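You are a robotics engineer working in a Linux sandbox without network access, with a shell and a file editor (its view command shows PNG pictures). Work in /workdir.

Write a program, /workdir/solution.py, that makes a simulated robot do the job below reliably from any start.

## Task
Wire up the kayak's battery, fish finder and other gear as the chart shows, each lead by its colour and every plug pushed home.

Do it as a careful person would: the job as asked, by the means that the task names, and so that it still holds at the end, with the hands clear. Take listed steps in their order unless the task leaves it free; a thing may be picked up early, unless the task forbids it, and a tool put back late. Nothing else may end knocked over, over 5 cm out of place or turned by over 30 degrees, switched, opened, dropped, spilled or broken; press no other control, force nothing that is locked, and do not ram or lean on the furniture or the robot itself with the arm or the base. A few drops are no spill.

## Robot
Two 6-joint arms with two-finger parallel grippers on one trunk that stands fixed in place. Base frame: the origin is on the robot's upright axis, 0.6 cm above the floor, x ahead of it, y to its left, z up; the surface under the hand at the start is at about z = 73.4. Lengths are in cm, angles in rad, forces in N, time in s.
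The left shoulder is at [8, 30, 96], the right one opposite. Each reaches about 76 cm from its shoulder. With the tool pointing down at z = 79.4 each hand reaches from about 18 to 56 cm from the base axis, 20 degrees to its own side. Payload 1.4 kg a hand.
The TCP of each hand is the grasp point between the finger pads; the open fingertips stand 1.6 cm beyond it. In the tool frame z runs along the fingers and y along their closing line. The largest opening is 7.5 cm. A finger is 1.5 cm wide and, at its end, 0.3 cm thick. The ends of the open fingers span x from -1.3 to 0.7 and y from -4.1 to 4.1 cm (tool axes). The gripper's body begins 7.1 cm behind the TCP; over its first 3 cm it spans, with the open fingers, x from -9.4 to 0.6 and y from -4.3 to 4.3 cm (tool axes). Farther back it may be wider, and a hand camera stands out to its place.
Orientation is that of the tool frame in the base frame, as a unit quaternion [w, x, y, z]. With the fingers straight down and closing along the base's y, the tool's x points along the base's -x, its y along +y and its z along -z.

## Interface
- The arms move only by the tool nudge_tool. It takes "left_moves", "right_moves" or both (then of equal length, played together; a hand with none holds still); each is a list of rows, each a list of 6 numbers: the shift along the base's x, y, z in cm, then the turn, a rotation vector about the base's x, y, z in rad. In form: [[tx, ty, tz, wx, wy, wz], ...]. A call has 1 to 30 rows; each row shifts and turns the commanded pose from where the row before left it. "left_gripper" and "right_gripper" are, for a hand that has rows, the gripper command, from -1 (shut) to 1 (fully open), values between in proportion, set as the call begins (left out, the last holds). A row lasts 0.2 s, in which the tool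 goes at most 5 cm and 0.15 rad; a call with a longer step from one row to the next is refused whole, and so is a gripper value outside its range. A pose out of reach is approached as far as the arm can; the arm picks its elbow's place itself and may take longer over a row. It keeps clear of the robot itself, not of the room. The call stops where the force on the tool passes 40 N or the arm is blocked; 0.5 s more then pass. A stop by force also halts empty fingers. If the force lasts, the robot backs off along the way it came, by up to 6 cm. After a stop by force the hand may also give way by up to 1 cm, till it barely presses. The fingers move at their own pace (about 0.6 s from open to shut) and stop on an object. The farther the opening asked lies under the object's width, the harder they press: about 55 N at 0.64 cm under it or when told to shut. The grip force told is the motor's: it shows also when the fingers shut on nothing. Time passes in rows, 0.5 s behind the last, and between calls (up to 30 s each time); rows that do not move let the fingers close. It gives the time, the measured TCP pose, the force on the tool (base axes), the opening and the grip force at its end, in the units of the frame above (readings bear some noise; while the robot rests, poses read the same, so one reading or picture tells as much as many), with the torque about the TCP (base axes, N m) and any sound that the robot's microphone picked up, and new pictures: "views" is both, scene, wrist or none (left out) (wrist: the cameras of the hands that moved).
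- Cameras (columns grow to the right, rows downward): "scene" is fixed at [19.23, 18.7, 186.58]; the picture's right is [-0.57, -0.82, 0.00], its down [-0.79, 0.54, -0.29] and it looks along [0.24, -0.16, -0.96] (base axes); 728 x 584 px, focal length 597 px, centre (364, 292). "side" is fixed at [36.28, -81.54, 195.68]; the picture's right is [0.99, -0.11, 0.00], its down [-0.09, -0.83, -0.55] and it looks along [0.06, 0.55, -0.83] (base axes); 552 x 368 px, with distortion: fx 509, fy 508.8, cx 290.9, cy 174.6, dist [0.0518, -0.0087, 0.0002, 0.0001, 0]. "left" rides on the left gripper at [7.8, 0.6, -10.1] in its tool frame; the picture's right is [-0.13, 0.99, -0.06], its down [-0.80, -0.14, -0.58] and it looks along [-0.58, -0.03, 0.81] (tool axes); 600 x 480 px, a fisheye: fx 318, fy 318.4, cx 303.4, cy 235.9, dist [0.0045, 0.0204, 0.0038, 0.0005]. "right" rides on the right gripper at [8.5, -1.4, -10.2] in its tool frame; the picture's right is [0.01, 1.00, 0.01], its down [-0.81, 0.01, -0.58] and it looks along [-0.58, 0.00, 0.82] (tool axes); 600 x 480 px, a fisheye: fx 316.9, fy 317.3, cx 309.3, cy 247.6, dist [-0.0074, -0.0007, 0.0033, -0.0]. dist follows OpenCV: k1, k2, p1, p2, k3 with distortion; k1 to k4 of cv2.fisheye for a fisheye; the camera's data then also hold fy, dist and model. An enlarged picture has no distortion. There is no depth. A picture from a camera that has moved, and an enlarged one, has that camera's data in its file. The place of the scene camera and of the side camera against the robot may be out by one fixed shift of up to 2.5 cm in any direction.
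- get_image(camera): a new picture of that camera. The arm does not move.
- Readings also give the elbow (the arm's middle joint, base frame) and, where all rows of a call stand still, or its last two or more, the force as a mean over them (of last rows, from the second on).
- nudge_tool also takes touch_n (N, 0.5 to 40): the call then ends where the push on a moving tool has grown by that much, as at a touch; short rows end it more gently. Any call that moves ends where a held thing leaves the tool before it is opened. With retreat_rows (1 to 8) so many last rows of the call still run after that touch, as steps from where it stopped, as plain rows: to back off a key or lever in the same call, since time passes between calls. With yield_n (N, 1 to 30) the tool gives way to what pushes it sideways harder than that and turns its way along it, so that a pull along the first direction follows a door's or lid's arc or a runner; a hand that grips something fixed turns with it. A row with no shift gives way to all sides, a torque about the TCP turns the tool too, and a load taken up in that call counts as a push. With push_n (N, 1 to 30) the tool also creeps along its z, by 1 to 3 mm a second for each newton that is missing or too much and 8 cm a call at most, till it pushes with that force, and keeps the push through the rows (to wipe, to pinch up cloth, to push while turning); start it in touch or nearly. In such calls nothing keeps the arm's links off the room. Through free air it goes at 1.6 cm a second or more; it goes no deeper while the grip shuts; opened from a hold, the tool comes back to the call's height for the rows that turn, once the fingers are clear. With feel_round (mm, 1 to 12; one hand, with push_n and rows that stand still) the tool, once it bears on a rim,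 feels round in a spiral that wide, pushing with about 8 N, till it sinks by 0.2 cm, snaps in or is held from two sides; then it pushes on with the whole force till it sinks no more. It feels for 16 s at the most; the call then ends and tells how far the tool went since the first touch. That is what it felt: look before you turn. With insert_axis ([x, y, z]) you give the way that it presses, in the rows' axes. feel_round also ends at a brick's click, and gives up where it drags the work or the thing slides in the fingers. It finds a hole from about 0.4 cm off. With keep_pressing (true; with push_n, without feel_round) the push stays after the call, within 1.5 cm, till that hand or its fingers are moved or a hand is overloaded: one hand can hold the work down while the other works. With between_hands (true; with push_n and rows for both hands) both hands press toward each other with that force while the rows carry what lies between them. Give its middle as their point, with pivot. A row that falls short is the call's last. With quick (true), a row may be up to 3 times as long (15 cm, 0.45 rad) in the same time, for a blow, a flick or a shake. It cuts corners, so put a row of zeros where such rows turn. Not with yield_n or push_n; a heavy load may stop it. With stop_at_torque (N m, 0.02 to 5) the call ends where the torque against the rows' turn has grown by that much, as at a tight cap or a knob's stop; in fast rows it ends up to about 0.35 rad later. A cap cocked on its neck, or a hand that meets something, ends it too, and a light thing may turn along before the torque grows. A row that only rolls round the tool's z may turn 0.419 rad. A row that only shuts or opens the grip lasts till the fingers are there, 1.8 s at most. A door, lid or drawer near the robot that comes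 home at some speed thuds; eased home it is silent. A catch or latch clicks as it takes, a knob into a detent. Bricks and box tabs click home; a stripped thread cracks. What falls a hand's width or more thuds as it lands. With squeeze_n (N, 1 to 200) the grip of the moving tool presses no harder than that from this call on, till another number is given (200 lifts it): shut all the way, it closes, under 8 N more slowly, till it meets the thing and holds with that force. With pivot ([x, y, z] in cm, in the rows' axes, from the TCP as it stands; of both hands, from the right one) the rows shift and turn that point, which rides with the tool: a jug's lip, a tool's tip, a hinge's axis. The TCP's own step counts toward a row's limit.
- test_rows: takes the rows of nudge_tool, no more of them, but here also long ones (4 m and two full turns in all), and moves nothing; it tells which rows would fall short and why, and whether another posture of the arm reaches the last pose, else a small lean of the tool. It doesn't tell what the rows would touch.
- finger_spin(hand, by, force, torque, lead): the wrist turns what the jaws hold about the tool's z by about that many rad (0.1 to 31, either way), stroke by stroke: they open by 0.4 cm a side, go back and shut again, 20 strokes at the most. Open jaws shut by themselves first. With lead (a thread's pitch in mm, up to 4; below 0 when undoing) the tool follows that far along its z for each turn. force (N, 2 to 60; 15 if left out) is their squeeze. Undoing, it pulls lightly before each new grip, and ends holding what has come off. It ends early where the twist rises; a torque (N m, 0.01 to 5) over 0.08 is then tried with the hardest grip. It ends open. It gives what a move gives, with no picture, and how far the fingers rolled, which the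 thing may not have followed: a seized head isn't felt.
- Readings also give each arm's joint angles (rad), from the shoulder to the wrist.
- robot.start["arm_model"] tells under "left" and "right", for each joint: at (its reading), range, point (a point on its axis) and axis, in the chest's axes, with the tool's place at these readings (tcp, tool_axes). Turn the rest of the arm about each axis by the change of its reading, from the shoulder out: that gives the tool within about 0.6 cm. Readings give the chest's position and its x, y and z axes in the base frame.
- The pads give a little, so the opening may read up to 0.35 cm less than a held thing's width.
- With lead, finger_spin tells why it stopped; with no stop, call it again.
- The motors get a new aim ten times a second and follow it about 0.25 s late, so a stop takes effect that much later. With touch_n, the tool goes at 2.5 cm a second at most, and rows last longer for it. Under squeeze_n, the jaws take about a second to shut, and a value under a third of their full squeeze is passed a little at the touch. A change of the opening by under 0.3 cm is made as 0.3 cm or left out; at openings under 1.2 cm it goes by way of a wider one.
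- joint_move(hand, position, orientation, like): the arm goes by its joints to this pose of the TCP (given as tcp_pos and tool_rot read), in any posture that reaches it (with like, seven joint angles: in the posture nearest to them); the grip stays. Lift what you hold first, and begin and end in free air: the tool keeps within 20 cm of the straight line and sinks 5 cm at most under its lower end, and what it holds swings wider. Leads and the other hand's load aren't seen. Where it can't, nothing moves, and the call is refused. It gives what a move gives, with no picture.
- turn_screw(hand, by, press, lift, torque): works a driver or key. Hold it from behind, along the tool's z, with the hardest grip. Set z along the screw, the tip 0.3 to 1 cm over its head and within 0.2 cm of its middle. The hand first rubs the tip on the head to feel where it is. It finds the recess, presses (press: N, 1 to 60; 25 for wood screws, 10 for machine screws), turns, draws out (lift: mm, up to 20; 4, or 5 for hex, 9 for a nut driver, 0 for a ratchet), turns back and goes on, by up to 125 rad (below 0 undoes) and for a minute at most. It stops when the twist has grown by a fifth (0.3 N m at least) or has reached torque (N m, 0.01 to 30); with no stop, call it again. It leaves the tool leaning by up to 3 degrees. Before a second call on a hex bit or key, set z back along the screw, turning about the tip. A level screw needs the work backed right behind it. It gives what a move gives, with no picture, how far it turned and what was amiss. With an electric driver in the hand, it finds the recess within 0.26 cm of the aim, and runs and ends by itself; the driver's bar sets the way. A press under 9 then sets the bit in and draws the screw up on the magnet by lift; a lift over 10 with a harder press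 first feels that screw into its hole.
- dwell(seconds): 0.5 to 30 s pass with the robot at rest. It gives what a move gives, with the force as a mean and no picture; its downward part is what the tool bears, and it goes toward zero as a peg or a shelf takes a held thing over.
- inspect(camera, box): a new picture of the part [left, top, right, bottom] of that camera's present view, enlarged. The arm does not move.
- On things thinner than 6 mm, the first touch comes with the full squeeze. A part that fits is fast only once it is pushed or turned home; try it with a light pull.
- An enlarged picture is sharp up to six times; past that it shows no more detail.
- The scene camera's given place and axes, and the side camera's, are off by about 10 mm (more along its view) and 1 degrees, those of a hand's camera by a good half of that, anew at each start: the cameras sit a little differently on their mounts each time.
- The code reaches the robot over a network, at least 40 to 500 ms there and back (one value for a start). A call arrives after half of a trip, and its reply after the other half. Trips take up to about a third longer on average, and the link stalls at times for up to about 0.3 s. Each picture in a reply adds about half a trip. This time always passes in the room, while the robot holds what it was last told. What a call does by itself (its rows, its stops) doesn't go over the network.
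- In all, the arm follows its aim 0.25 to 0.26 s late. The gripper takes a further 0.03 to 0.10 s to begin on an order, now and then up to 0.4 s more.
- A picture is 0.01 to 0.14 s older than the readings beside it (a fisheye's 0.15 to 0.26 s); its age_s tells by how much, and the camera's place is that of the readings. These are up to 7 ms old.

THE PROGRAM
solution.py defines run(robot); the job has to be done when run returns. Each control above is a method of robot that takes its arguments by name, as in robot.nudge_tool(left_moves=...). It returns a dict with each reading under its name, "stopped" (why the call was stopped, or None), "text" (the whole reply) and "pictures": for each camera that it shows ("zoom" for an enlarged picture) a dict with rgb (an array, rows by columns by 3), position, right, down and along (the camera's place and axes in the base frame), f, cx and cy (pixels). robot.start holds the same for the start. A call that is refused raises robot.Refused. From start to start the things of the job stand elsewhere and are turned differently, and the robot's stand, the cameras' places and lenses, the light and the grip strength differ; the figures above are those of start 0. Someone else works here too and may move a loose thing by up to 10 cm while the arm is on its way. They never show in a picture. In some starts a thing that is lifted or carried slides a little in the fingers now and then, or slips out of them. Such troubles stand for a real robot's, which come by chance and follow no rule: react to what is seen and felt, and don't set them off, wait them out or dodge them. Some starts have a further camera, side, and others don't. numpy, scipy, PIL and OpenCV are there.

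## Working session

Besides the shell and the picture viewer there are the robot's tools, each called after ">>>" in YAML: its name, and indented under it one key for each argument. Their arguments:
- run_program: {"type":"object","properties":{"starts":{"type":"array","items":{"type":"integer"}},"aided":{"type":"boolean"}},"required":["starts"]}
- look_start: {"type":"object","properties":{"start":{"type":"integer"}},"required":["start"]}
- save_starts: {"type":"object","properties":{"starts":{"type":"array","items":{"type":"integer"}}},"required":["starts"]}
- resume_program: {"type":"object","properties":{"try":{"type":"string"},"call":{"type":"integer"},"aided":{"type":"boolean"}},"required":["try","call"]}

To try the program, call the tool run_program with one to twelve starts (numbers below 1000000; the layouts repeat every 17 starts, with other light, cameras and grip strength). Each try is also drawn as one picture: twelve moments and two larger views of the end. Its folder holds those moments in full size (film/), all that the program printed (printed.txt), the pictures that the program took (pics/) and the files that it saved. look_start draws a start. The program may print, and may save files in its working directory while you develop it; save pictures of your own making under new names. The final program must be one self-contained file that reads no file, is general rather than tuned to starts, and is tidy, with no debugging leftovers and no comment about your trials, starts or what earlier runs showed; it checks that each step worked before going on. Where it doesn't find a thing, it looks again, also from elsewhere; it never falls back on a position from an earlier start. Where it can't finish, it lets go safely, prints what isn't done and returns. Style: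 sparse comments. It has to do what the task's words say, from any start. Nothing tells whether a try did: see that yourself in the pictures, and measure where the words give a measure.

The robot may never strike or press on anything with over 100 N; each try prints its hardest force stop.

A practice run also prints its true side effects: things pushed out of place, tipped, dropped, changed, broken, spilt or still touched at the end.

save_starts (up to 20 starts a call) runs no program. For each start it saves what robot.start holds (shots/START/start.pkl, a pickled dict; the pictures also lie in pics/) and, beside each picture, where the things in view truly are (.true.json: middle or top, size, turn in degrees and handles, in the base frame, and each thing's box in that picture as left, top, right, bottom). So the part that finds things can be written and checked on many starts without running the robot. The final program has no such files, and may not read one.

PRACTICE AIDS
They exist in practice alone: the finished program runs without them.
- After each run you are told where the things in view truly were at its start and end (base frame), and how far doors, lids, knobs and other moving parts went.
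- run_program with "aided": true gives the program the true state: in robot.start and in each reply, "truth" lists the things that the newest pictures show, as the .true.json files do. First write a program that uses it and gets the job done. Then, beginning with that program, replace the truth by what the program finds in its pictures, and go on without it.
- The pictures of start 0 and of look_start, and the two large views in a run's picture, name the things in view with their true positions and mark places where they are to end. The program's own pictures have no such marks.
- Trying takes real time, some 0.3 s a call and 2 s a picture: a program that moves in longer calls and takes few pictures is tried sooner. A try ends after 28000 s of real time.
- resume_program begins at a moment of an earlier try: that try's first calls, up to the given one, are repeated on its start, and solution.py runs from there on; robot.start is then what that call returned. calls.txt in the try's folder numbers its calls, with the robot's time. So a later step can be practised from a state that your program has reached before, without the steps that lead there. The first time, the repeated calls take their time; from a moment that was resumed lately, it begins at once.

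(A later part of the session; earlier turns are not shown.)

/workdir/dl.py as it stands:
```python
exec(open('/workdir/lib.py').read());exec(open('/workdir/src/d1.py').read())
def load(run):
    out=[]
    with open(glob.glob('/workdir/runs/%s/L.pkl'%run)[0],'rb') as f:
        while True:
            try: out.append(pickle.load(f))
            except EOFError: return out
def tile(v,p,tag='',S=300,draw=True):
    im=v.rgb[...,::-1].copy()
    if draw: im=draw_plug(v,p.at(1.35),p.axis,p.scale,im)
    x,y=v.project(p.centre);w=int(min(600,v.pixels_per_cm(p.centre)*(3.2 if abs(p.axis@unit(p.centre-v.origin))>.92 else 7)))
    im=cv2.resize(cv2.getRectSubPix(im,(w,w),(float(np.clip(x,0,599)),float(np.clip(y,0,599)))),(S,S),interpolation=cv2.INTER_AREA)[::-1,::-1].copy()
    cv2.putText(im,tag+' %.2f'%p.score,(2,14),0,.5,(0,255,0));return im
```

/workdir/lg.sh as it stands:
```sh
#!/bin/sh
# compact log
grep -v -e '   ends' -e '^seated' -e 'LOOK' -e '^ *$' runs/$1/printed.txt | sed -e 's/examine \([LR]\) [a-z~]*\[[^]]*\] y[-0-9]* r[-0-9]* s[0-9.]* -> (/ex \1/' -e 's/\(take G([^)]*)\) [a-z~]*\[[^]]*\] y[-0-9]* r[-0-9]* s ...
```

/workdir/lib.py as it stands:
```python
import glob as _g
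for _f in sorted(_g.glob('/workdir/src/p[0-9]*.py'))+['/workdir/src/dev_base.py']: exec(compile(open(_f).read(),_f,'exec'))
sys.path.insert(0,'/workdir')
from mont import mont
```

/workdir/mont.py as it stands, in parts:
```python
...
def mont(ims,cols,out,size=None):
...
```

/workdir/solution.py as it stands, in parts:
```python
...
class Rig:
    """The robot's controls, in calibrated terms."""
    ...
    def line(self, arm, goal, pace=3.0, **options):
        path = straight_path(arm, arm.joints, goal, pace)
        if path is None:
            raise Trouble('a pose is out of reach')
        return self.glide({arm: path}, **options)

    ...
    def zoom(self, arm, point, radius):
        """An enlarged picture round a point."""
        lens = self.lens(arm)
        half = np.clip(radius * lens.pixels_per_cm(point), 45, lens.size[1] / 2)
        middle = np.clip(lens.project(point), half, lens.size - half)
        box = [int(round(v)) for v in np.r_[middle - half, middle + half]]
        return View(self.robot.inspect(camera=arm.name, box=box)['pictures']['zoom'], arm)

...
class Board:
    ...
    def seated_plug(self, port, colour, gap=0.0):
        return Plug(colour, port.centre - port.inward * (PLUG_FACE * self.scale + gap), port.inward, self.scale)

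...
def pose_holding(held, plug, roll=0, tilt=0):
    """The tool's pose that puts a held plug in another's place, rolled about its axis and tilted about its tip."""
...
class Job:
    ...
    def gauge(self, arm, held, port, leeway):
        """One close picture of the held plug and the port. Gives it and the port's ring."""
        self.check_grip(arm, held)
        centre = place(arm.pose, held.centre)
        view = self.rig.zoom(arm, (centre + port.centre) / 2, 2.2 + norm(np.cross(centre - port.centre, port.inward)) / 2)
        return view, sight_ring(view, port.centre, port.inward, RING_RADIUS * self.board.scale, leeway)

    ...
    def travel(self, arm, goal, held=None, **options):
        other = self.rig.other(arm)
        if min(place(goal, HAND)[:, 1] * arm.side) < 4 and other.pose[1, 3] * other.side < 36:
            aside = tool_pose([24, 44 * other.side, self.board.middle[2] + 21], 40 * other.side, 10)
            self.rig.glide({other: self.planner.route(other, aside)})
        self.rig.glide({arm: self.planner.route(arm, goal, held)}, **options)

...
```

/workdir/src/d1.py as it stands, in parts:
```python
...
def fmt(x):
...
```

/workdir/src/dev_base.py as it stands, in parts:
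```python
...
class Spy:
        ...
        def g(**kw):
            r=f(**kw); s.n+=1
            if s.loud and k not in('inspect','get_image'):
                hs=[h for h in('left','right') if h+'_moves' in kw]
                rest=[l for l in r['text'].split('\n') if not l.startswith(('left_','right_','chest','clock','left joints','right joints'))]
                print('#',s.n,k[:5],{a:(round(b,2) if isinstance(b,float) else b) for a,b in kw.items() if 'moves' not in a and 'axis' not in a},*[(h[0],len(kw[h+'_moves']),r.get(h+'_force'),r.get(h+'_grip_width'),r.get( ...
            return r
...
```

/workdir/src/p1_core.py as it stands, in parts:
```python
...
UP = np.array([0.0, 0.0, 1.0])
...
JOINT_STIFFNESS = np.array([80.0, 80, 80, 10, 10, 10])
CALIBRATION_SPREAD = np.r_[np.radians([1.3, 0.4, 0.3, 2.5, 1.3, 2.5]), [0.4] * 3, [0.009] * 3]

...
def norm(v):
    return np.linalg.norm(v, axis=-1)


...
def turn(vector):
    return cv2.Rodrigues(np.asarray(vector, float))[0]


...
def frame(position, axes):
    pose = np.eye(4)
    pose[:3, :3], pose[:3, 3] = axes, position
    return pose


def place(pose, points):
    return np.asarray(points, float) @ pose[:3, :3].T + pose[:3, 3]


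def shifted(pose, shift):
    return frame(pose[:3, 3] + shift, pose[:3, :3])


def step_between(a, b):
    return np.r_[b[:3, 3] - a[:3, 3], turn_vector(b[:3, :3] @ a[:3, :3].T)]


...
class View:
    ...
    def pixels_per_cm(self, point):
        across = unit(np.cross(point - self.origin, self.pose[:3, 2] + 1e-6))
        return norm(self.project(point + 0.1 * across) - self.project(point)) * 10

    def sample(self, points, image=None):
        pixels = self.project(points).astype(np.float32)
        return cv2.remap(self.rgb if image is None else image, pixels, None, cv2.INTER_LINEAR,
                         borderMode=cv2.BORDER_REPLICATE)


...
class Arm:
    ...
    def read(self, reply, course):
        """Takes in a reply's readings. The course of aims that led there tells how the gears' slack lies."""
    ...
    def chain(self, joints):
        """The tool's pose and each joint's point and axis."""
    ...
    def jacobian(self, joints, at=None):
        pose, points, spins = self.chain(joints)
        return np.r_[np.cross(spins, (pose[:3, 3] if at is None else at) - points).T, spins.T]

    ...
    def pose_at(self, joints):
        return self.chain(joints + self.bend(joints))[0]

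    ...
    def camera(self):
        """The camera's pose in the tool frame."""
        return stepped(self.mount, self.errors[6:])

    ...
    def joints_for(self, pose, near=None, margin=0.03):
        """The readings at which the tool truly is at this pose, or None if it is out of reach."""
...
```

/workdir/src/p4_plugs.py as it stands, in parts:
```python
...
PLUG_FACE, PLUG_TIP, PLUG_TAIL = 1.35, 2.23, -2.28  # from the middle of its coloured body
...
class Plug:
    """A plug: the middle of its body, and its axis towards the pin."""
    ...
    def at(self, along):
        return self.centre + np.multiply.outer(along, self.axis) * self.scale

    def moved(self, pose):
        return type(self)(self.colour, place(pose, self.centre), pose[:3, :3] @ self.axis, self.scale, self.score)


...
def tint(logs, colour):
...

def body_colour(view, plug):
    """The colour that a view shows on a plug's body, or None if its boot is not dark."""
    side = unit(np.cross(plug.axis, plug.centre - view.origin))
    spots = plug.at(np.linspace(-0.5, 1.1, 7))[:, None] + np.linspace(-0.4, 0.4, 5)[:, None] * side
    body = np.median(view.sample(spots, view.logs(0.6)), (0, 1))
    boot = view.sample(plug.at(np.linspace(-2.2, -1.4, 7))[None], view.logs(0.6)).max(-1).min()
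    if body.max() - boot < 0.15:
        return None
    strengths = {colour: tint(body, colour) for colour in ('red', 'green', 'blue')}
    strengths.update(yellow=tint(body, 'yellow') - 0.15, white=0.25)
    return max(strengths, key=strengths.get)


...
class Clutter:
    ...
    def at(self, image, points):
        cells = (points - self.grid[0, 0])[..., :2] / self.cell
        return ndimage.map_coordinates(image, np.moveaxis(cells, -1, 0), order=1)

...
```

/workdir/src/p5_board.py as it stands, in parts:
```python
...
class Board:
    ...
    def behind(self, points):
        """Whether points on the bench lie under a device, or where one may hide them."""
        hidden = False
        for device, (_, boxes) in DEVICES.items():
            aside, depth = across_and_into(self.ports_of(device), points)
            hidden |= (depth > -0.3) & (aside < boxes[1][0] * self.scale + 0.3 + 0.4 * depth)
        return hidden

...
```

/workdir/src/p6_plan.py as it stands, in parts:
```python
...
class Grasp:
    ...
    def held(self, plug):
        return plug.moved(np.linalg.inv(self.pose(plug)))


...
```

View /workdir/tmp/a.jpg

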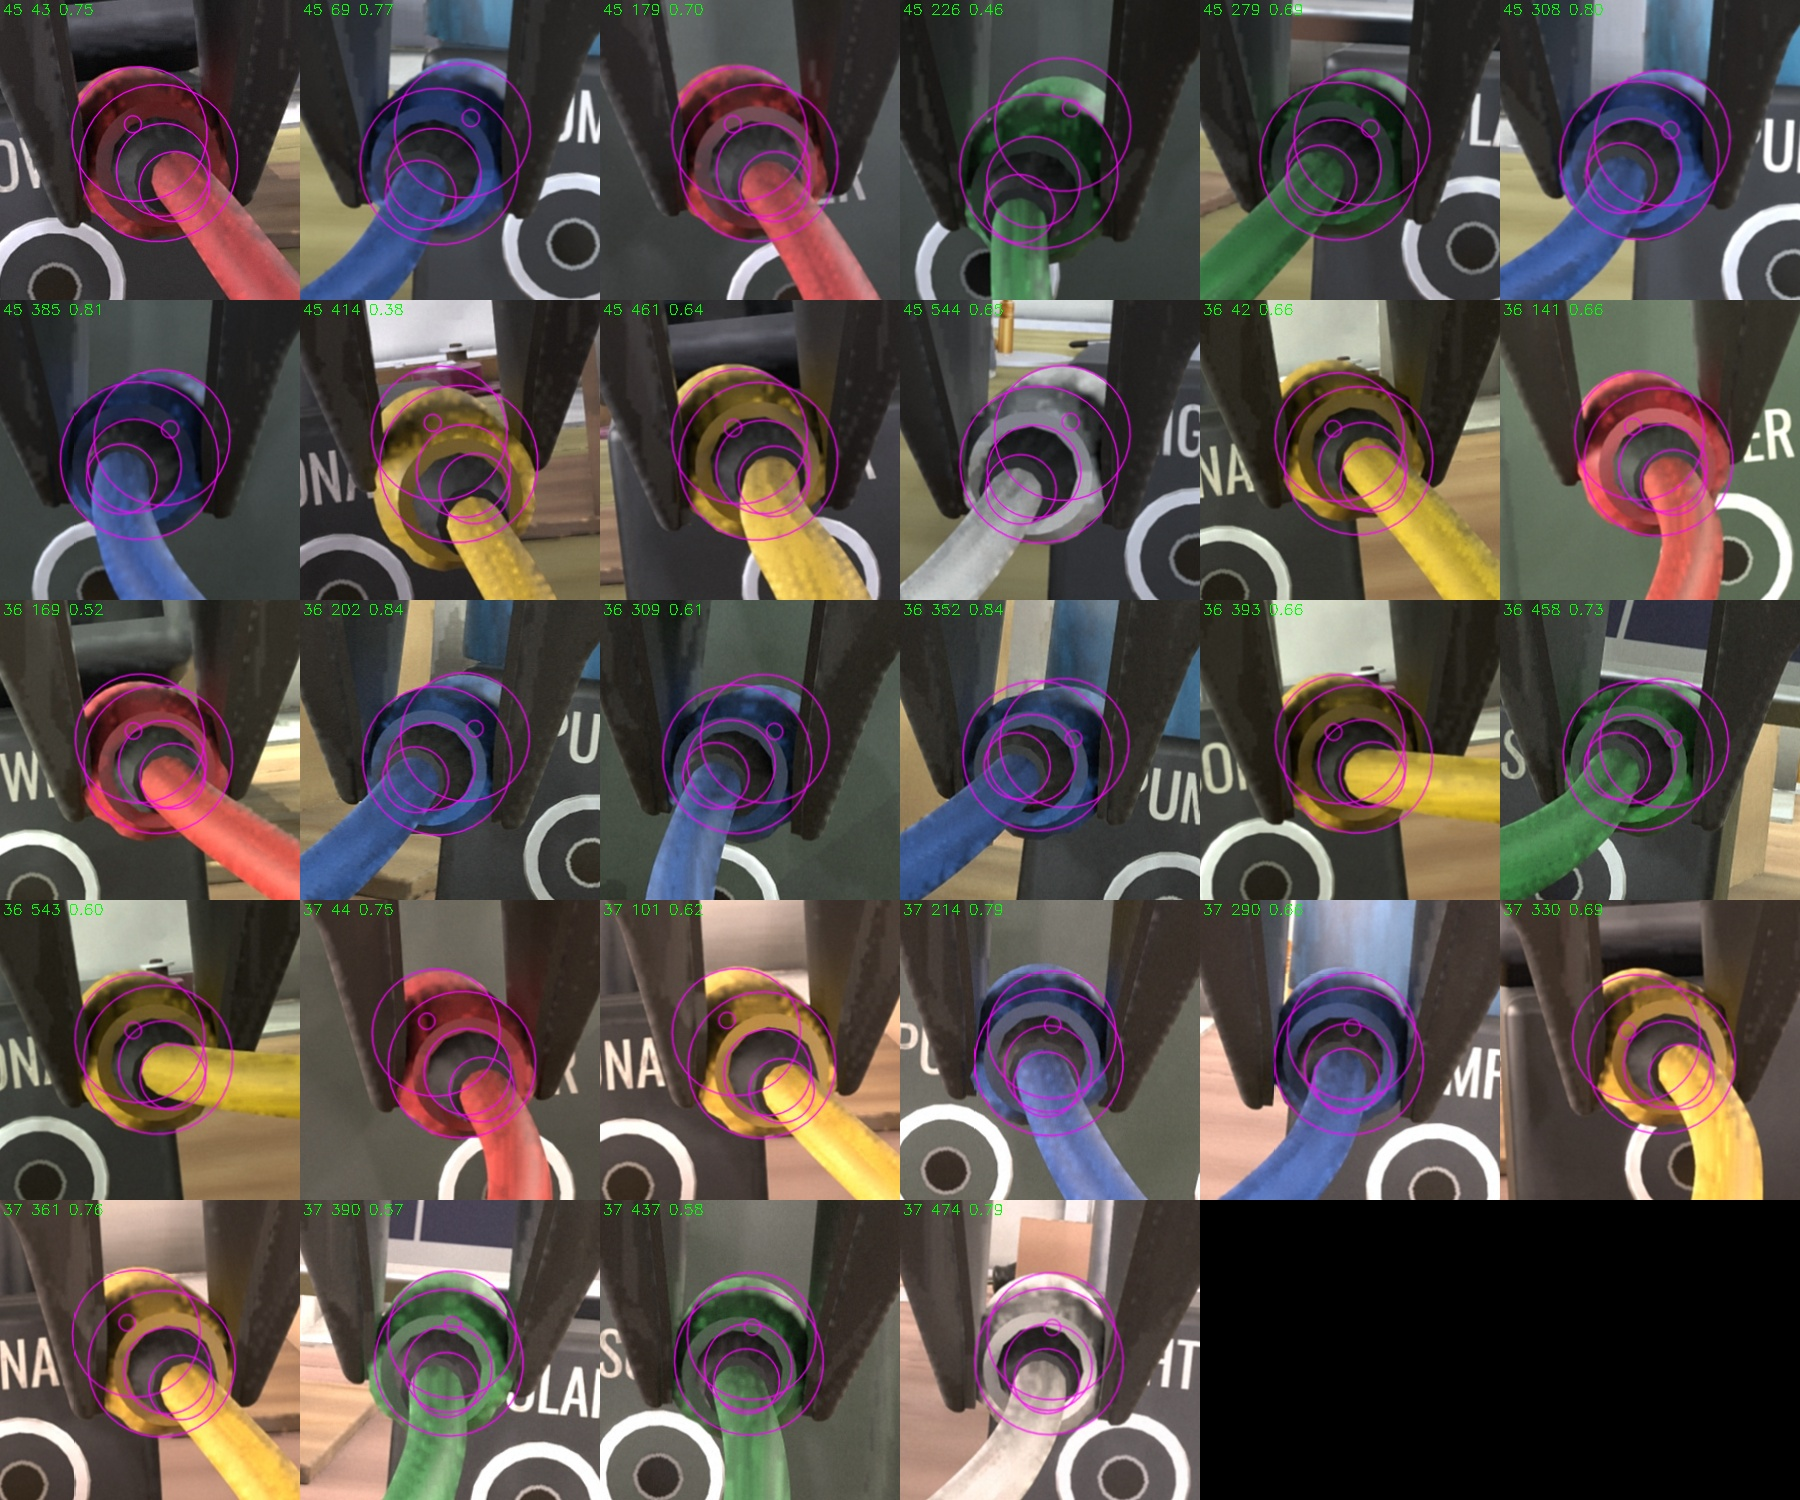

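```bash
cd /workdir
cat > tmp/c.py <<'E'
exec(open('dl.py').read())
def fit_held(view, tool, held, slip=0.2):
    """A plug between the fingers, in the tool frame, from the rims that show from behind."""
    side = np.array([0, 1.0, 0])
    top = np.cross(held.axis, side)
    logs = view.logs(0.015 * view.pixels_per_cm(place(tool, held.centre)))
    rises, asides = np.linspace(-0.7, 0.7, 71), np.linspace(-0.16, 0.16, 17)
    shifts = rises[:, None, None] * top + (asides[:, None] - held.centre[1]) * side

    def rim(along, radius, angles):
        spokes = np.outer(np.sin(angles), side) + np.outer(np.cos(angles), top)
        return [view.sample(place(tool, held.at(along) + shifts.reshape(-1, 1, 3) + spokes * (radius + d) * held.scale),
                            logs).reshape(*shifts.shape[:2], -1, 3) for d in (-0.04, 0.04)]

    boot, collar = rim(-1.35, 0.43, np.linspace(-1.7, 1.7, 28))
    edge, shoulder = rim(-1.35, 0.56, np.linspace(-1.7, 1.7, 28))
    rear = (np.tanh((collar.max(-1) - boot.max(-1)) / 0.4) + 0.6 * np.tanh(norm(edge - shoulder) / 0.4)
            - np.tanh(norm(edge - collar) / 0.3)).mean(-1)
    eye = place(np.linalg.inv(tool), view.origin)
    body, beyond = rim(1.25, 0.75, np.linspace(-0.55, 0.55, 16) - 0.15 * eye[1])
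    front = (0.6 * np.tanh(norm(body - beyond) / 0.5)
             + 0.5 * np.tanh((tint(body, held.colour) - tint(beyond, held.colour)) / 0.25)).mean(-1)
    scores = (rear[:, None] + front - (asides / 0.4) ** 2
              - (0.05 * (rises[:, None] / slip) ** 2 + 0.1 * ((rises[:, None] - rises) / slip) ** 2)[..., None])
    i, j, k = np.unravel_index(scores.argmax(), scores.shape)
    tail, nose = held.at(-1.35) + shifts[i, k], held.at(1.35) + shifts[j, k]
    r= Plug(held.colour, (tail + nose) / 2, nose - tail, held.scale, rear[i, k]);r.f=front[j,k];r.d=(rises[i],rises[j],asides[k])
    return r
H=pickle.load(open('tmp/H.pkl','rb'));T=[];T2=[]
for h in H:
    v=h['view'];P=v.arm.pose_at(v.joints);g=h['guess'].moved(np.linalg.inv(P))
    first=abs(g.centre[1])<1e-4
    if not first: g=r
    r=fit_held(v,P,g);old=h['fit'].at(PLUG_TIP);d=r.moved(P).at(PLUG_TIP)-old;p=h['port']
    m=[fit_held(w,w.arm.pose_at(w.joints),g) for w in h['more'][-1:]]
    print(h['run'][-2:],h['n'],'*'*int(first),fmt(r),'%.2f'%r.f,np.array(r.d),*[np.array(x.d) for x in m],'true-old',np.array([d@p.inward,d@np.cross(UP,p.inward),d[2]]))
    (T if first else T2).append(tile(v,r.moved(P),h['run'][-2:]+' %d'%h['n'],260))
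mont(T,7,'tmp/a.jpg');mont(T2,7,'tmp/b.jpg')
E
python3 tmp/c.py | sed 's/  */ /g; s/0\./\./g'
```

```text
45 43 * r[-.52 .04 1.51] y-180 r45 s1.09 1.04 [.08 .04 .04] [.08 .02 .04] true-old [ .06 .02 -.05]
45 69 * b[-.47 .02 1.58] y180 r45 s1.28 1.02 [.1 .06 .02] [.08 .06 .04] true-old [-.13 -.19 .35]
45 81 b[-.46 .04 1.58] y180 r45 s1.21 .63 [-.02 . .04] [-.02 .02 .04] true-old [-.14 -.23 .34]
45 97 b[-.46 .02 1.58] y180 r44 s1.21 .60 [-.02 .02 .02] [. .04 .04] true-old [-.26 -.25 .38]
45 113 b[-.49 .04 1.55] y180 r42 s1.21 .71 [-.02 .1 .04] [-.02 .12 .02] true-old [-.26 -.26 .51]
45 129 b[-.53 .02 1.51] y180 r37 s1.24 .71 [-.06 .18 .02] [-.06 .18 .02] true-old [-.41 -.34 .6 ]
45 145 b[-.56 .04 1.46] y180 r30 s1.17 .77 [-.1 .22 .04] [-.1 .22 .04] true-old [-.44 -.29 .67]
45 179 * r[-.4 .06 1.58] y180 r45 s1.33 .97 [.04 .04 .06] [.04 .04 .08] true-old [-.06 .05 -.02]
45 226 * g[-.46 . 1.55] y180 r42 s.97 .96 [-.14 -.2 . ] [-.14 -.22 . ] true-old [ .09 -.04 -. ]
45 279 * g[-.45 .02 1.52] y180 r49 s1.13 .92 [.06 . .02] [.04 . .02] true-old [ .07 -.17 .22]
45 308 * b[-.23 .02 1.57] y180 r48 s1.26 .89 [-.02 -.02 .02] [-.02 . .02] true-old [ .13 -.1 .25]
45 320 b[-.22 .02 1.58] y180 r52 s1.24 .64 [ .06 -.1 .02] [ .06 -.06 .02] true-old [ .16 -.16 .08]
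45 385 * b[-.45 .02 1.69] y-180 r48 s.96 .85 [.02 . .02] [.04 . . ] true-old [-.02 -.17 .23]
45 414 * y[. .06 1.94] y180 r44 s1.15 1.03 [-.26 -.22 .06] [-.26 -.24 .06] true-old [ .22 -. -.02]
45 461 * y[-.52 .06 1.46] y180 r45 s1.25 1.07 [.04 .06 .06] [.06 .06 .06] true-old [-.05 .05 -.06]
45 544 * w[-.48 .04 1.55] y-180 r46 s1.33 .77 [ . -.02 .04] [ . -.02 .04] true-old [ .2 -.22 -.31]
45 556 w[-.49 .04 1.54] y-180 r45 s1.25 1.09 [. .02 .04] [. . .02] true-old [ .03 -.1 -.04]
36 42 * y[-.3 .06 1.42] y180 r48 s1.29 1.00 [.16 .14 .06] [.14 .16 .06] true-old [-.01 .05 .25]
36 54 y[-.3 .06 1.42] y180 r48 s1.28 1.05 [. . .06] [-.02 .02 .06] true-old [-.01 .2 .35]
36 70 y[-.3 .06 1.42] y180 r50 s1.23 1.07 [ .04 -.04 .06] [ .04 -.02 .06] true-old [.06 .16 .22]
36 82 y[-.3 .06 1.42] y180 r50 s1.25 1.07 [. . .06] [. . .06] true-old [.13 .14 .21]
36 98 y[-.21 .08 1.49] y180 r48 s.45 .53 [-.16 -.08 .08] [-.18 -.38 .1 ] true-old [.08 .29 .43]
36 110 y[-.09 .1 1.6 ] y180 r52 s.37 .27 [-.08 -.24 .1 ] [-.04 -.26 .08] true-old [.18 .29 .19]
36 141 * r[-.07 .06 1.75] y180 r49 s1.38 1.00 [.04 . .06] [.04 . .06] true-old [ .23 -.01 .02]
36 169 * r[-.35 .06 1.55] y180 r49 s1.28 1.04 [-.02 -.06 .06] [-.02 -.08 .06] true-old [ .14 .02 -.02]
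36 202 * b[-.36 .04 1.72] y180 r45 s1.34 1.01 [-.02 -.02 .04] [-.02 -.04 .04] true-old [ .02 -.18 .24]
36 214 b[-.36 .04 1.72] y180 r45 s1.33 .51 [. . .04] [. . .04] true-old [ .01 -.22 .28]
36 230 b[-.37 .04 1.7 ] y180 r43 s1.22 .57 [-.02 .06 .04] [-.02 .06 .02] true-old [-. -.27 .32]
36 242 b[-.37 .02 1.7 ] y180 r42 s1.22 .63 [-.02 .02 .02] [. .02 .04] true-old [-.06 -.27 .37]
36 258 b[-.4 .04 1.68] y180 r38 s1.25 .59 [-.06 .14 .04] [-.04 .16 .04] true-old [-.11 -.26 .5 ]
36 274 b[-.27 .04 1.84] y180 r40 s1.02 .52 [-.16 -.26 .04] [-.16 .34 .04] true-old [-.05 -.35 -.18]
36 309 * b[-.32 . 1.61] y-180 r46 s1.37 1.01 [-.1 -.12 . ] [-.1 -.1 . ] true-old [ .09 -.05 .15]
36 325 b[-.31 . 1.62] y-180 r49 s1.37 .77 [ .06 -.08 . ] [.06 .06 . ] true-old [ .24 -.2 .11]
36 352 * b[-.22 . 1.73] y180 r48 s1.23 .77 [-.1 -.08 . ] [-.1 -.08 .02] true-old [ .01 -.21 .17]
36 393 * y[-.48 .08 1.57] y180 r49 s1.14 .99 [.04 .02 .08] [.04 .02 .06] true-old [.11 .23 .31]
36 405 y[-.45 .06 1.59] y180 r51 s.82 .96 [ .02 -.08 .06] [ .02 -.06 .08] true-old [.2 .23 .19]
36 421 y[-.43 .08 1.61] y180 r52 s.38 .48 [ . -.06 .08] [.06 .04 .08] true-old [.18 .3 .63]
36 458 * g[-.33 .04 1.7 ] y-180 r48 s1.27 .83 [-.04 -.06 .04] [-.04 -.04 .04] true-old [ .03 -.01 .02]
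36 543 * y[-.25 .06 1.51] y180 r48 s1.11 .99 [.06 .06 .06] [.04 .06 .06] true-old [.06 .02 .31]
36 555 y[-.23 .06 1.53] y180 r51 s.98 1.04 [ .02 -.08 .06] [ .02 -.1 .08] true-old [ .18 -.03 .16]
37 44 * r[-.24 -.02 1.54] y-180 r42 s1.32 .90 [-.02 -.02 -.02] [-.02 -.02 -.02] true-old [ .09 -.04 .06]
37 61 r[-.21 -.04 1.57] y-180 r45 s1.28 1.00 [ .04 -.12 -.04] [ .04 -.12 -.02] true-old [ .18 -.09 .03]
37 69 r[-.21 -.04 1.58] y-180 r46 s1.31 .98 [ . -.02 -.04] [ . . -.02] true-old [ .19 -.1 -.01]
37 101 * y[-.35 -.04 1.69] y180 r42 s1.36 .90 [ .04 .02 -.04] [ .04 .02 -.04] true-old [.18 .19 .42]
37 113 y[-.34 -.04 1.69] y180 r43 s1.33 .97 [ . -.02 -.04] [ . . -.04] true-old [.07 .22 .46]
37 129 y[-.35 -.04 1.69] y180 r42 s1.37 .97 [-.02 .04 -.04] [-.02 .06 -.04] true-old [-.03 .34 .4 ]
37 141 y[-.35 -.04 1.69] y180 r41 s1.37 .98 [-.02 .02 -.04] [-.02 .04 -.04] true-old [-.12 .37 .45]
37 157 y[-.37 -.04 1.65] y180 r38 s1.35 .97 [-.02 .1 -.04] [-.02 .12 -.04] true-old [-.13 .37 .53]
37 173 y[-.4 -.04 1.62] y180 r32 s1.21 .98 [-.08 .18 -.04] [-.08 .18 -.06] true-old [-.32 .37 .65]
37 214 * b[-.34 .08 1.63] y180 r48 s1.38 .88 [.1 .08 .08] [.1 .08 .08] true-old [-.02 .07 .23]
37 231 b[-.34 .08 1.63] y180 r49 s1.36 .89 [ .02 -.02 .08] [ .02 -.04 .1 ] true-old [-.03 -.02 .07]
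37 248 b[-.31 .1 1.65] y180 r52 s1.36 1.00 [ .04 -.1 .1 ] [ .04 -.1 .08] true-old [.04 .05 .04]
37 261 b[-.31 .08 1.65] y180 r52 s1.32 .98 [. . .08] [. . .08] true-old [.05 .03 .04]
37 290 * b[-.33 .1 1.62] y180 r51 s1.39 .62 [ .06 -.1 .1 ] [.06 .06 .1 ] true-old [.02 .05 .07]
37 302 b[-.38 .1 1.59] y180 r52 s1.25 .83 [.08 .04 .1 ] [.08 .06 .1 ] true-old [.04 .04 .05]
37 330 * y[-.3 -.04 1.38] y180 r44 s1.33 1.06 [ .08 .1 -.04] [ .08 .08 -.04] true-old [ .09 .08 -.04]
37 361 * y[-.4 -.02 1.54] y180 r42 s1.43 .90 [ .02 .04 -.02] [ .02 .02 -.04] true-old [ .07 -.01 .06]
37 390 * g[-.11 .1 1.78] y180 r48 s1.20 .90 [-.02 -.02 .1 ] [-.02 .02 .08] true-old [-.01 .08 .03]
37 437 * g[-.31 .08 1.71] y180 r48 s1.33 .89 [-.06 -.06 .08] [-.06 -.02 .1 ] true-old [-.06 .04 -.01]
37 474 * w[-.37 .1 1.63] y180 r48 s1.41 1.05 [-.02 -.02 .1 ] [-.02 -.02 .1 ] true-old [-.08 .02 -.06]
```

```bash
cd /workdir && grep -v -e '   ends' -e '^seated' -e LOOK runs/018_start37/printed.txt | awk 'NR<=10' | cut -c1-300; ./lg.sh 018_start37 | awk 'NR>24' | grep -v -e ' lu ' -e ' ex '
```

```text
scale 0.986036672237571
[31] examine L r[46.7 11.1 74.6] y-54 r-0 s0.62 -> ( r[46.9 11.1 74.3] y-55 r3 s0.83 ) 
[34] take G(l l42 r0) r[46.9 11.1 74.3] y-55 r3 s0.83 -> r[-0.25  0.    1.53] y-180 r42 s0.75 w1.24
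   ring [ 0.02 -0.01] r0.88 sh0.61 [41] line_up L r[-0.25  0.    1.53] y-180 r42 s0.75 battery FINDER -1.00 -> r[-0.16  0.    1.49] y179 r43 s0.61 
   ring [0.02 0.04] r0.88 sh0.38 push tilt4 roll0 [-0.09  0.06 -0.12] 3N:0.04,0.07,-0.09 7N:0.39,0.17,-0.02 14N:0.52,0.25,0.04 15N:0.65,0.28,0.08 18N:0.82,0.35,0.14 22N:0.93,0.36,0.18 4N:0.54,0.28,-0.10 0N:0.50,0.27,-0.07 MISS
  # 58 force [array([ 8.7, -1.9, -4.2])]
   ring [0.01 0.08] r0.88 sh0.44    ring [0.05 0.09] r0.88 sh0.76 [58] line_up L r[-0.16  0.    1.49] y179 r43 s0.61 battery FINDER -1.00 -> r[-0.08  0.02  1.45] y179 r46 s0.65 
   ring [-0.   -0.03] r0.88 sh0.39    ring [-0.   -0.03] r0.88 sh0.79 [66] line_up L r[-0.08  0.02  1.45] y179 r46 s0.65 battery FINDER -1.00 -> r[-0.07  0.02  1.44] y179 r46 s0.65 
   ring [ 0.01 -0.06] r0.88 sh0.50 push tilt0 roll0 [-0.17  0.02 -0.14] 3N:-0.04,0.06,-0.08 8N:0.33,0.11,-0.03 13N:0.65,0.20,0.02 16N:1.01,0.25,0.04 20N:1.24,0.29,0.05 heard: snap 5N:0.90,0.29,-0.24 1N:0.87,0.26,-0.20 HOME
[90] examine L y[38.9 29.8 74.6] y78 r-1 s0.77 -> ( y[39.  29.8 74.5] y82 r0 s0.88 ) 
TROUBLE the red plug cannot be taken as it lies
[204] take G(r l48 r0) -> b[-.27 0. 1.69] y-180 r48 s.79 w1.24
 ring None push tilt0 roll0 [-.04 .02 -.01] 2N:.33 16N:.49 17N:.56 20N:.64 25N:.70 28N:.79 3N:.44 -1N:.39 MISS
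 ring [.08 .02] r.88 sh.25 push tilt0 roll0 [-.09 -.06 -.01] 6N:.32 15N:.50 20N:.61 21N:.66 24N:.75 26N:.82 3N:.62 2N:.60 MISS
 ring [ .16 -.36] r.88 sh.25 push tilt-0 roll0 [.08 .05 .11] 5N:.31 9N:.41 2N:.32 -0N:.32 MISS
 ring [ .03 -.07] r.88 sh.38 push tilt-0 roll-0 [ .01 -.03 -.03] 2N:.26 6N:.61 11N:.95 17N:1.43 snap 6N:1.19 2N:1.17 HOME
[280] take G(r l48 r0) -> b[-.35 0. 1.61] y-180 r48 s.66 w1.30
 ring [-.06 -.13] r.87 sh.22 push tilt-0 roll0 [ .04 -.04 -.09] 3N:.13 7N:.27 1N:.12 0N:.10 MISS
 ring [ .09 -.04] r.88 sh.38 push tilt0 roll0 [-.08 -.03 -.12] 1N:.05 7N:.42 10N:.72 14N:1.12 snap 8N:.88 6N:.87 HOME
[321] take G(l l45 r0) -> y[-.24 0. 1.44] y-180 r45 s.69 w1.24
 ring [ .06 -.03] r.88 sh.25 push tilt2 roll-0 [ .02 -.08 -.09] 3N:.20 6N:.44 12N:.67 15N:.84 15N:.97 22N:1.32 snap 7N:.92 1N:.89 HOME
[352] take G(l l42 r0) -> y[-.38 0. 1.56] y180 r42 s.76 w1.24
 ring [.08 .05] r.88 sh.31 push tilt0 roll0 [ .01 -.03 -.07] 3N:.13 11N:.48 13N:.62 18N:.85 20N:.96 22N:1.42 snap 6N:.90 4N:.89 HOME
[381] take G(r l48 r12) -> g[-.13 0. 1.77] y-180 r48 s.57 w1.32
 ring [-.02 -.01] r.88 sh.43 push tilt0 roll0 [ .08 -.06 .08] 3N:.27 10N:.55 15N:.86 18N:.98 22N:1.38 snap 5N:.97 2N:1.01 HOME
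[407] shift g[39.5 -4.4 74.6] y77 r-0 s.70 n49 (battery SOLAR) -> (G(r l15 r0) g~[39. -8.2 74.1] y77 r0 s.00 turn0) g~[ 41.5 -12.5 74.1] y77 r0 s.00
[410] take G(r l15 r0) -> g~[.13 0. 1.28] y180 r15 s1.08 w.27
[427] take G(r l48 r0) -> g[-.36 0. 1.67] y-180 r48 s.58 w1.32
 ring [.15 0. ] r.88 sh.42 push tilt0 roll-0 [.14 .07 0.1 ] 2N:.24 9N:.62 18N:.90 15N:1.26 snap 6N:1.02 1N:.98 HOME
[453] shift r[40.3 23. 74.5] y78 r0 s.67 n49 (fish finder POWER) -> (G(r l15 r0) r~[38.1 12. 74.1] y91 r0 s.00 turn45) r~[36.1 0.2 74.1] y136 r0 s.00
[456] take G(r l15 r0) !!
TROUBLE the fingers do not get down beside the red lead
[465] take G(r l48 r0) -> w[-.38 0. 1.62] y180 r48 s.79 w1.24
 ring [.04 .01] r.88 sh.44 push tilt-0 roll0 [-.13 .16 -.01] 2N:.05 8N:.39 14N:.62 19N:.80 21N:.93 25N:1.39 snap 6N:1.00 3N:.99 HOME
[492] shift r[40.3 23. 74.5] y78 r-0 s.75 n46 (fish finder POWER) -> (G(l l15 r0 rev) r~[38.9 14.9 74.1] y69 r0 s.00 turn23) r~[37.5 7. 74.1] y92 r0 s.00
[494] take G(l l15 r0 rev) -> r~[.08 0. 1.27] y0 r-15 s1.08 w.35
[513] take G(r l48 r0) !!
TROUBLE the fingers do not get down beside the red lead
[524] take G(r l48 r0) !!
TROUBLE the fingers do not get down beside the white lead
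[535] take G(r l48 r0) !!
TROUBLE the fingers do not get down beside the red lead
[543] shift r[34.5 17.6 74.5] y84 r1 s.76 n50 (fish finder POWER) -> (G(l l15 r0 rev) r[34.5 17.6 74.5] y84 r1 s.76 turn0) r[37. 13.2 74.5] y84 r1 s.76
[545] take G(l l15 r0 rev) -> r[-.02 0. 1.04] y0 r-14 s.64 w1.27
[559] shift r[33.7 17. 74.5] y82 r0 s.72 n47 (fish finder POWER) -> (G(r l15 r0) r~[33.9 13.3 74.1] y93 r0 s.00 turn0) r~[36.4 8.9 74.1] y93 r0 s.00
[562] take G(r l15 r0) !!
TROUBLE the fingers do not get down beside the red lead
[572] take G(r l48 r0) !!
TROUBLE the fingers do not get down beside the white lead
[580] shift w[40.6 9.2 74.5] y81 r-0 s.81 n80 (battery LIGHT) -> (G(r l15 r0) w[40.6 9.2 74.5] y81 r-0 s.81 turn0) w[45.3 7.5 74.5] y81 r-0 s.81
[583] take G(r l15 r0) !!
TROUBLE the fingers do not get down beside the white lead
[591] shift r[33.7 17. 74.6] y86 r1 s.74 n48 (fish finder POWER) -> (G(r l15 r0) r~[34. 11. 74.1] y89 r0 s.00 turn0) r~[36.5 6.7 74.1] y89 r0 s.00
[594] take G(r l15 r0) !!
TROUBLE the fingers do not get down beside the red lead
[604] take G(r l48 r0) !!
TROUBLE the fingers do not get down beside the red lead
[612] shift w[40.8 9.2 74.5] y79 r1 s.82 n81 (battery LIGHT) -> (G(r l15 r0) w~[40.2 5.5 74.1] y81 r0 s.00 turn0) w~[44.9 3.8 74.1] y81 r0 s.00
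[615] take G(r l15 r0) !!
TROUBLE the fingers do not get down beside the white lead
[622] shift r[33.6 17. 74.5] y82 r-0 s.72 n48 (fish finder POWER) -> (G(r l15 r0) r~[33.7 8.8 74.1] y82 r0 s.00 turn0) r~[36.2 4.5 74.1] y82 r0 s.00
[625] take G(r l15 r0) !!
TROUBLE the fingers do not get down beside the red lead
DONE 8 cpu 112.109368358 real 1328.4823949337006
```

```bash
cd /workdir && python3 - <<'E'
import re
s=open('src/p4_plugs.py').read()
new='''def fit_held(views, held, slip):
    """A plug between the fingers, in the tool frame, from its collar and its nose as they show from behind."""
    side = np.array([0, 1.0, 0])
    top = np.cross(held.axis, side)
    rises, asides = np.linspace(-0.8, 0.8, 81), np.linspace(-0.24, 0.24, 25)
    shifts = rises[:, None, None] * top + (asides[:, None] - held.centre[1]) * side
    rear = front = 0
    for view in views:
        tool = view.arm.pose_at(view.joints)
        logs = view.logs(0.015 * view.pixels_per_cm(place(tool, held.centre)))

        def rim(along, radius, angles):
            spokes = (np.outer(np.sin(angles), side) + np.outer(np.cos(angles), top)) * held.scale
            return [view.sample(place(tool, held.at(along) + shifts.reshape(-1, 1, 3) + spokes * (radius + d)),
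                                logs).reshape(*shifts.shape[:2], -1, 3) for d in (-0.04, 0.04)]

        boot, collar = rim(-1.35, 0.43, np.linspace(-1.7, 1.7, 28))
        edge, shoulder = rim(-1.35, 0.56, np.linspace(-1.7, 1.7, 28))
        nose, beyond = rim(1.25, 0.75, np.linspace(-0.55, 0.55, 16) - 0.15 * view.arm.camera[1, 3])
        rear += np.mean(np.tanh((collar.max(-1) - boot.max(-1)) / 0.4) + 0.6 * np.tanh(norm(edge - shoulder) / 0.4)
                        - np.tanh(norm(edge - collar) / 0.3), -1) / len(views)
        front += np.mean(0.6 * np.tanh(norm(nose - beyond) / 0.5)
                         + 0.5 * np.tanh((tint(nose, held.colour) - tint(beyond, held.colour)) / 0.25), -1) / len(views)
    unlikely = (0.05 * rises[:, None] ** 2 + 0.1 * (rises[:, None] - rises) ** 2)[..., None] / slip ** 2 + 3 * asides ** 2
    i, j, k = np.unravel_index(np.argmax(rear[:, None] + front - unlikely), unlikely.shape)
    tail, nose = held.at(-PLUG_FACE) + shifts[i, k], held.at(PLUG_FACE) + shifts[j, k]
    return Plug(held.colour, (tail + nose) / 2, nose - tail, held.scale, rear[i, k])


def body_colour'''
s=s.replace('def body_colour',new,1);open('src/p4_plugs.py','w').write(s)
s=open('src/p1_core.py').read()
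s=s.replace("CALIBRATION_SPREAD =","JOINT_FLEX = np.radians([0.045, 0.045, 0.04, 0.5, 0.25, 0.25])\nCALIBRATION_SPREAD =",1);open('src/p1_core.py','w').write(s)
E
cat > src/e8.py <<'E'
def exp_plug_in(self,arm,held,port,side):
    rig,board=self.rig,self.board;left=np.cross(UP,port.inward);B=np.array([port.inward,left,UP]);LOG=[]
    for tilt,swing,extra in TRIALS:
        before=pose_holding(held,board.seated_plug(port,held.colour,3.9))
        views=[]
        if not LOG:
            self.travel(arm,shifted(before,(-left*1.4*side+UP*2.3)*board.scale),held)
            v,ring=self.gauge(arm,held,port,.8);port.centre=ring[0];views=[v]
        rig.line(arm,shifted(before,port.inward*.6),pace=1)
        views.append(rig.zoom(arm,place(arm.pose,held.centre),2));held=fit_held(views,held,.25)
        seat=board.seated_plug(port,held.colour,.88*board.scale);tip=held.at(PLUG_TIP)
        T=pose_holding(held,seat,0,tilt);R=turn(UP*np.radians(swing))@T[:3,:3];T=frame(place(T,tip)-R@tip,R)
        for gap in (1.2,.5,0): rig.line(arm,shifted(T,-port.inward*gap),pace=.3+gap/3)
        lag=arm.aim-arm.joints
        print('\nTRIAL',tilt,swing,extra,fmt(held))
        def state():
            tau=(arm.aim-arm.joints-lag)*JOINT_STIFFNESS
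            P=arm.pose_at(arm.joints-JOINT_FLEX*tau);return B@(place(P,tip)-place(T,tip)),np.degrees(B@step_between(T,P)[3:])
        def press(forces,**k):
            e,_=state();keepl=1.0*(e[0]>.3)
            q=arm.joints_for(shifted(T,(e*[1,keepl,keepl])@B),arm.joints,margin=-.1)
            give=port.inward@arm.jacobian(q,place(arm.chain(q)[0],tip))[:3]/100*(1/JOINT_STIFFNESS+JOINT_FLEX)
            r=FO(rig,{arm:[q+(lag if f>=0 else 2*arm.droop-lag)+give*f for f in forces]},**k);e,a=state()
            LOG.append((tilt,swing,forces[-1],arm.joints,arm.aim,arm.force,lag,T,tip))
            print('%.0f/%.0f:%.2f'%(forces[-1],-arm.force@port.inward,e[0])+('(%.2f %.2f p%.1f y%.1f)'%(e[1],e[2],-a[1],a[2]) if 'snap' in r['text'] or forces[-1] in(0,12) or k else ''),end=' ')
            if 'heard' in r['text']: print('SNAP',end=' ')
            if r['stopped']: print(r['stopped'])
            return r,e[0]
        last=0
        for f in (3,6,9,12,14,16,18,20,22,24,26,28):
            r,d=press([(last+f)/2]+[f]*3);last=f
            if r['stopped'] or 'snap' in r['text'] and not extra: break
            if extra=='push' and f==20:
                r,d=press([f]*10,push_n=30,insert_axis=port.inward.tolist());print(r['text'][-300:]);return
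        if not r['stopped']: press([last*.6,last*.3,0,0])
        last=0
        for f in (3,6,9,12,15,18,21,24):
            r,d=press([-(last+f)/2]+[-f]*2);last=f
            if d<0 or r['stopped']: break
        FO(rig,{arm:[arm.joints+arm.droop]})
        pickle.dump((arm,port,LOG),open('X.pkl','wb'))
FO=Rig.follow
def pi(*a):
    exp_plug_in(*a);raise ZeroDivisionError
Job.plug_in=pi
TRIALS=[(0,0,''),(4,0,''),(-4,0,''),(0,4,''),(0,-4,''),(8,0,''),(0,0,'max'),(0,0,'push')]
RESUME='018_start37/S347.pkl'
E
ls runs/018_start37/S3*.pkl; cat > build.sh <<'E'
#!/bin/sh
cd /workdir; cat src/p[0-9]*.py src/dev_base.py $(for x in "$@"; do echo src/$x.py; done) > solution.py; python3 -m py_compile solution.py
E
```

```text
runs/018_start37/S315.pkl
runs/018_start37/S347.pkl
runs/018_start37/S376.pkl
```

```bash
cd /workdir && ./build.sh d1 e8; sed -n '346,349p' runs/018_start37/calls.txt | cut -c1-150
```

```text
346 604.6 s nudge_tool
347 607.0 s nudge_tool
348 610.9 s nudge_tool
349 611.1 s get_image
```

>>> resume_program:
  try: "018_start37"
  call: 347

```text
start 37: the program ran to its end; ended at 869 s after 162 calls; force stops 0; side effects: yellow lead a is still touched; picture: runs/019_start37/film.png
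truly, at the start (base frame, cm): white lead middle [38.4, -14.8, 74.5]; white plug middle [41.6, 15.0, 74.9], turned 18.0 degrees; white plug middle [35.5, -44.4, 74.9], turned -176.0 degrees; blue lead middle [40.6, -31.2, 74.5]; blue plug middle [40.5, -10.7, 74.9], turned -7.0 degrees; blue plug middle [41.7, -51.7, 74.9], turned 170.0 degrees; yellow lead middle [35.2, 14.2, 74.5]; yellow plug middle [39.1, 29.9, 74.9], turned -126.0 degrees; yellow plug middle [34.5, -2.1, 74.9], turned -83.0 degrees; green lead middle [48.8, -31.5, 74.5]; green plug middle [43.7, -16.6, 74.9], turned -123.0 degrees; green plug middle [49.9, -47.1, 74.9], turned 74.0 degrees; red lead middle [44.7, 26.5, 74.5]; red plug middle [52.0, 39.7, 74.9], turned -56.0 degrees; red plug middle [47.1, 11.4, 74.9], turned -129.0 degrees; kayak battery middle [60.6, -8.2, 82.8], turned -88.0 degrees
truly, at the end (base frame, cm): white lead middle [38.3, -14.8, 74.5]; white plug middle [41.6, 14.9, 74.9], turned -2.0 degrees; white plug middle [35.6, -44.4, 74.9], turned 178.0 degrees; blue lead middle [43.8, -23.5, 76.5]; blue plug middle [52.8, -10.8, 78.4], turned -34.0 degrees; blue plug middle [52.4, -36.2, 78.4], turned -174.0 degrees; yellow lead middle [41.6, 20.7, 75.9]; yellow plug middle [48.5, 26.4, 78.2], turned 2.0 degrees; yellow plug middle [50.8, 15.9, 78.4], turned 136.0 degrees; green lead middle [48.8, -31.5, 74.5]; green plug middle [43.7, -16.6, 74.9], turned -123.0 degrees; green plug middle [49.9, -47.1, 74.9], turned 74.0 degrees; red lead middle [42.1, 7.9, 75.8]; red plug middle [41.0, 23.0, 74.9], turned -15.0 degrees; red plug middle [52.5, -1.4, 78.4], turned 176.0 degrees; kayak battery middle [60.6, -8.2, 82.8], turned -88.0 degrees
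```

```bash
cd /workdir && grep -v -e '   ends' -e '^seated' -e '^ *$' -e '^  File' -e '^    ' runs/019*/printed.txt | sed 's/0\./\./g'
```

```text
[347] LOOK cpu1
[350] examine L y[39.9 38.3 74.5] y76 r-3 s.75 -> ( y[4.  38.4 74.5] y77 r-1 s.89 ) 
[352] take G(l l45 r0) y[4.  38.4 74.5] y77 r-1 s.89 -> y[-.37  .    1.52] y-180 r45 s.73 w1.27
   ring [-.   -.02] r.89 sh1.00 
TRIAL 0 0  y[-.38 -.04  1.5 ] y180 r45 s1.26
3/3:.09 6/6:.12 9/10:.09 12/10:.03(.06 -.25 p-.3 y-.1) 14/13:.03 16/16:.05 18/15:-.00 20/16:-.03 22/19:-.04 24/20:-.05 26/-0:.63 stopped in row 4 (left hand): the arm was blocked; the commanded pose is now the measured one
-3/-3:.73 -6/-6:.81 -9/-11:.76 -12/1:-5.74 
TRIAL 4 0  y[-.38 -.04  1.5 ] y180 r44 s1.24
3/6:.22 6/7:.17 9/12:.17 12/15:.19(-.04 -.28 p-.4 y.4) 14/15:.14 16/17:.13 18/18:.08 20/21:.11 22/18:.42(.03 -.53 p-.5 y.7) SNAP 0/8:1.01(.19 .07 p1.0 y.8) -3/-2:1.05 -6/-7:1.08 -9/-11:1.03 -12/-16:.83 -15/-16:.74 -18/-3:-6.19 SNAP 
TRIAL -4 0  y[-.48 -.04  1.4 ] y180 r35 s1.31
3/4:.04 6/7:.07 9/11:.04 12/12:-.04(.05 -.31 p-.6 y-.1) 14/14:-.01 16/17:-.05 18/19:-.07 20/22:-.09 22/-1:.57 stopped in row 4 (left hand): the arm was blocked; the commanded pose is now the measured one
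-3/-3:.70 -6/-8:.67 -9/-11:.77 -12/-0:-9.20 
TRIAL 0 4  y[-.5  -.04  1.37] y180 r35 s1.40
3/6:.21 6/11:.18 9/12:.16 12/15:.12(.07 -.28 p-1.1 y-.0) 14/19:.11 16/22:.10 18/23:.02 20/25:.01 22/-3:.92(.02 .04 p.5 y-.4) SNAP stopped in row 4 (left hand): the arm was blocked; the commanded pose is now the measured one
-3/-4:1.02 -6/-5:1.12 -9/-10:1.05 -12/-13:1.16 -15/-18:1.24 -18/-18:.94 -21/-4:-13.25 SNAP 
TRIAL 0 -4  y[-.3  -.02  1.67] y180 r37 s.89
3/6:.30 6/10:.23 9/14:.10 12/14:.01(.18 -.09 p-1.1 y.6) 14/15:.08 16/18:.37 18/26:.59 20/29:.63 22/1:.43 stopped in row 4 (left hand): the arm was blocked; the commanded pose is now the measured one
-3/-1:.63 -6/-2:-.29 
TRIAL 8 0  y[-.15  .02  1.86] y180 r33 s.37
3/5:1.44 6/10:1.39 9/13:1.30 12/18:1.21(-.13 1.08 p-.8 y.1) 14/21:1.16 16/25:1.13 18/29:1.05 20/31:1.05 22/1:.60 stopped in row 4 (left hand): the arm was blocked; the commanded pose is now the measured one
-3/0:1.01 -6/-0:-.29 
TRIAL 0 0 max y[-.17  .    1.83] y180 r29 s.33
3/5:.90 6/8:.83 9/12:.69 12/15:.60(-.08 .23 p-1.0 y-.0) 14/19:.54 16/22:.49 18/1:-.03 stopped in row 4 (left hand): the arm was blocked; the commanded pose is now the measured one
-3/-1:-.14 
TRIAL 0 0 push y[-.16  .02  1.85] y180 r29 s.33
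3/5:.90 6/9:.81 9/13:.71 12/16:.59(-.08 .07 p-1.6 y-.1) 14/19:.54 16/23:.47 18/2:-.02 stopped in row 4 (left hand): the arm was blocked; the commanded pose is now the measured one
-3/-0:.12 -6/-1:-2.36 Traceback (most recent call last):
ZeroDivisionError
DONE 4 cpu 7.314251508 real 254.39841961860657
```

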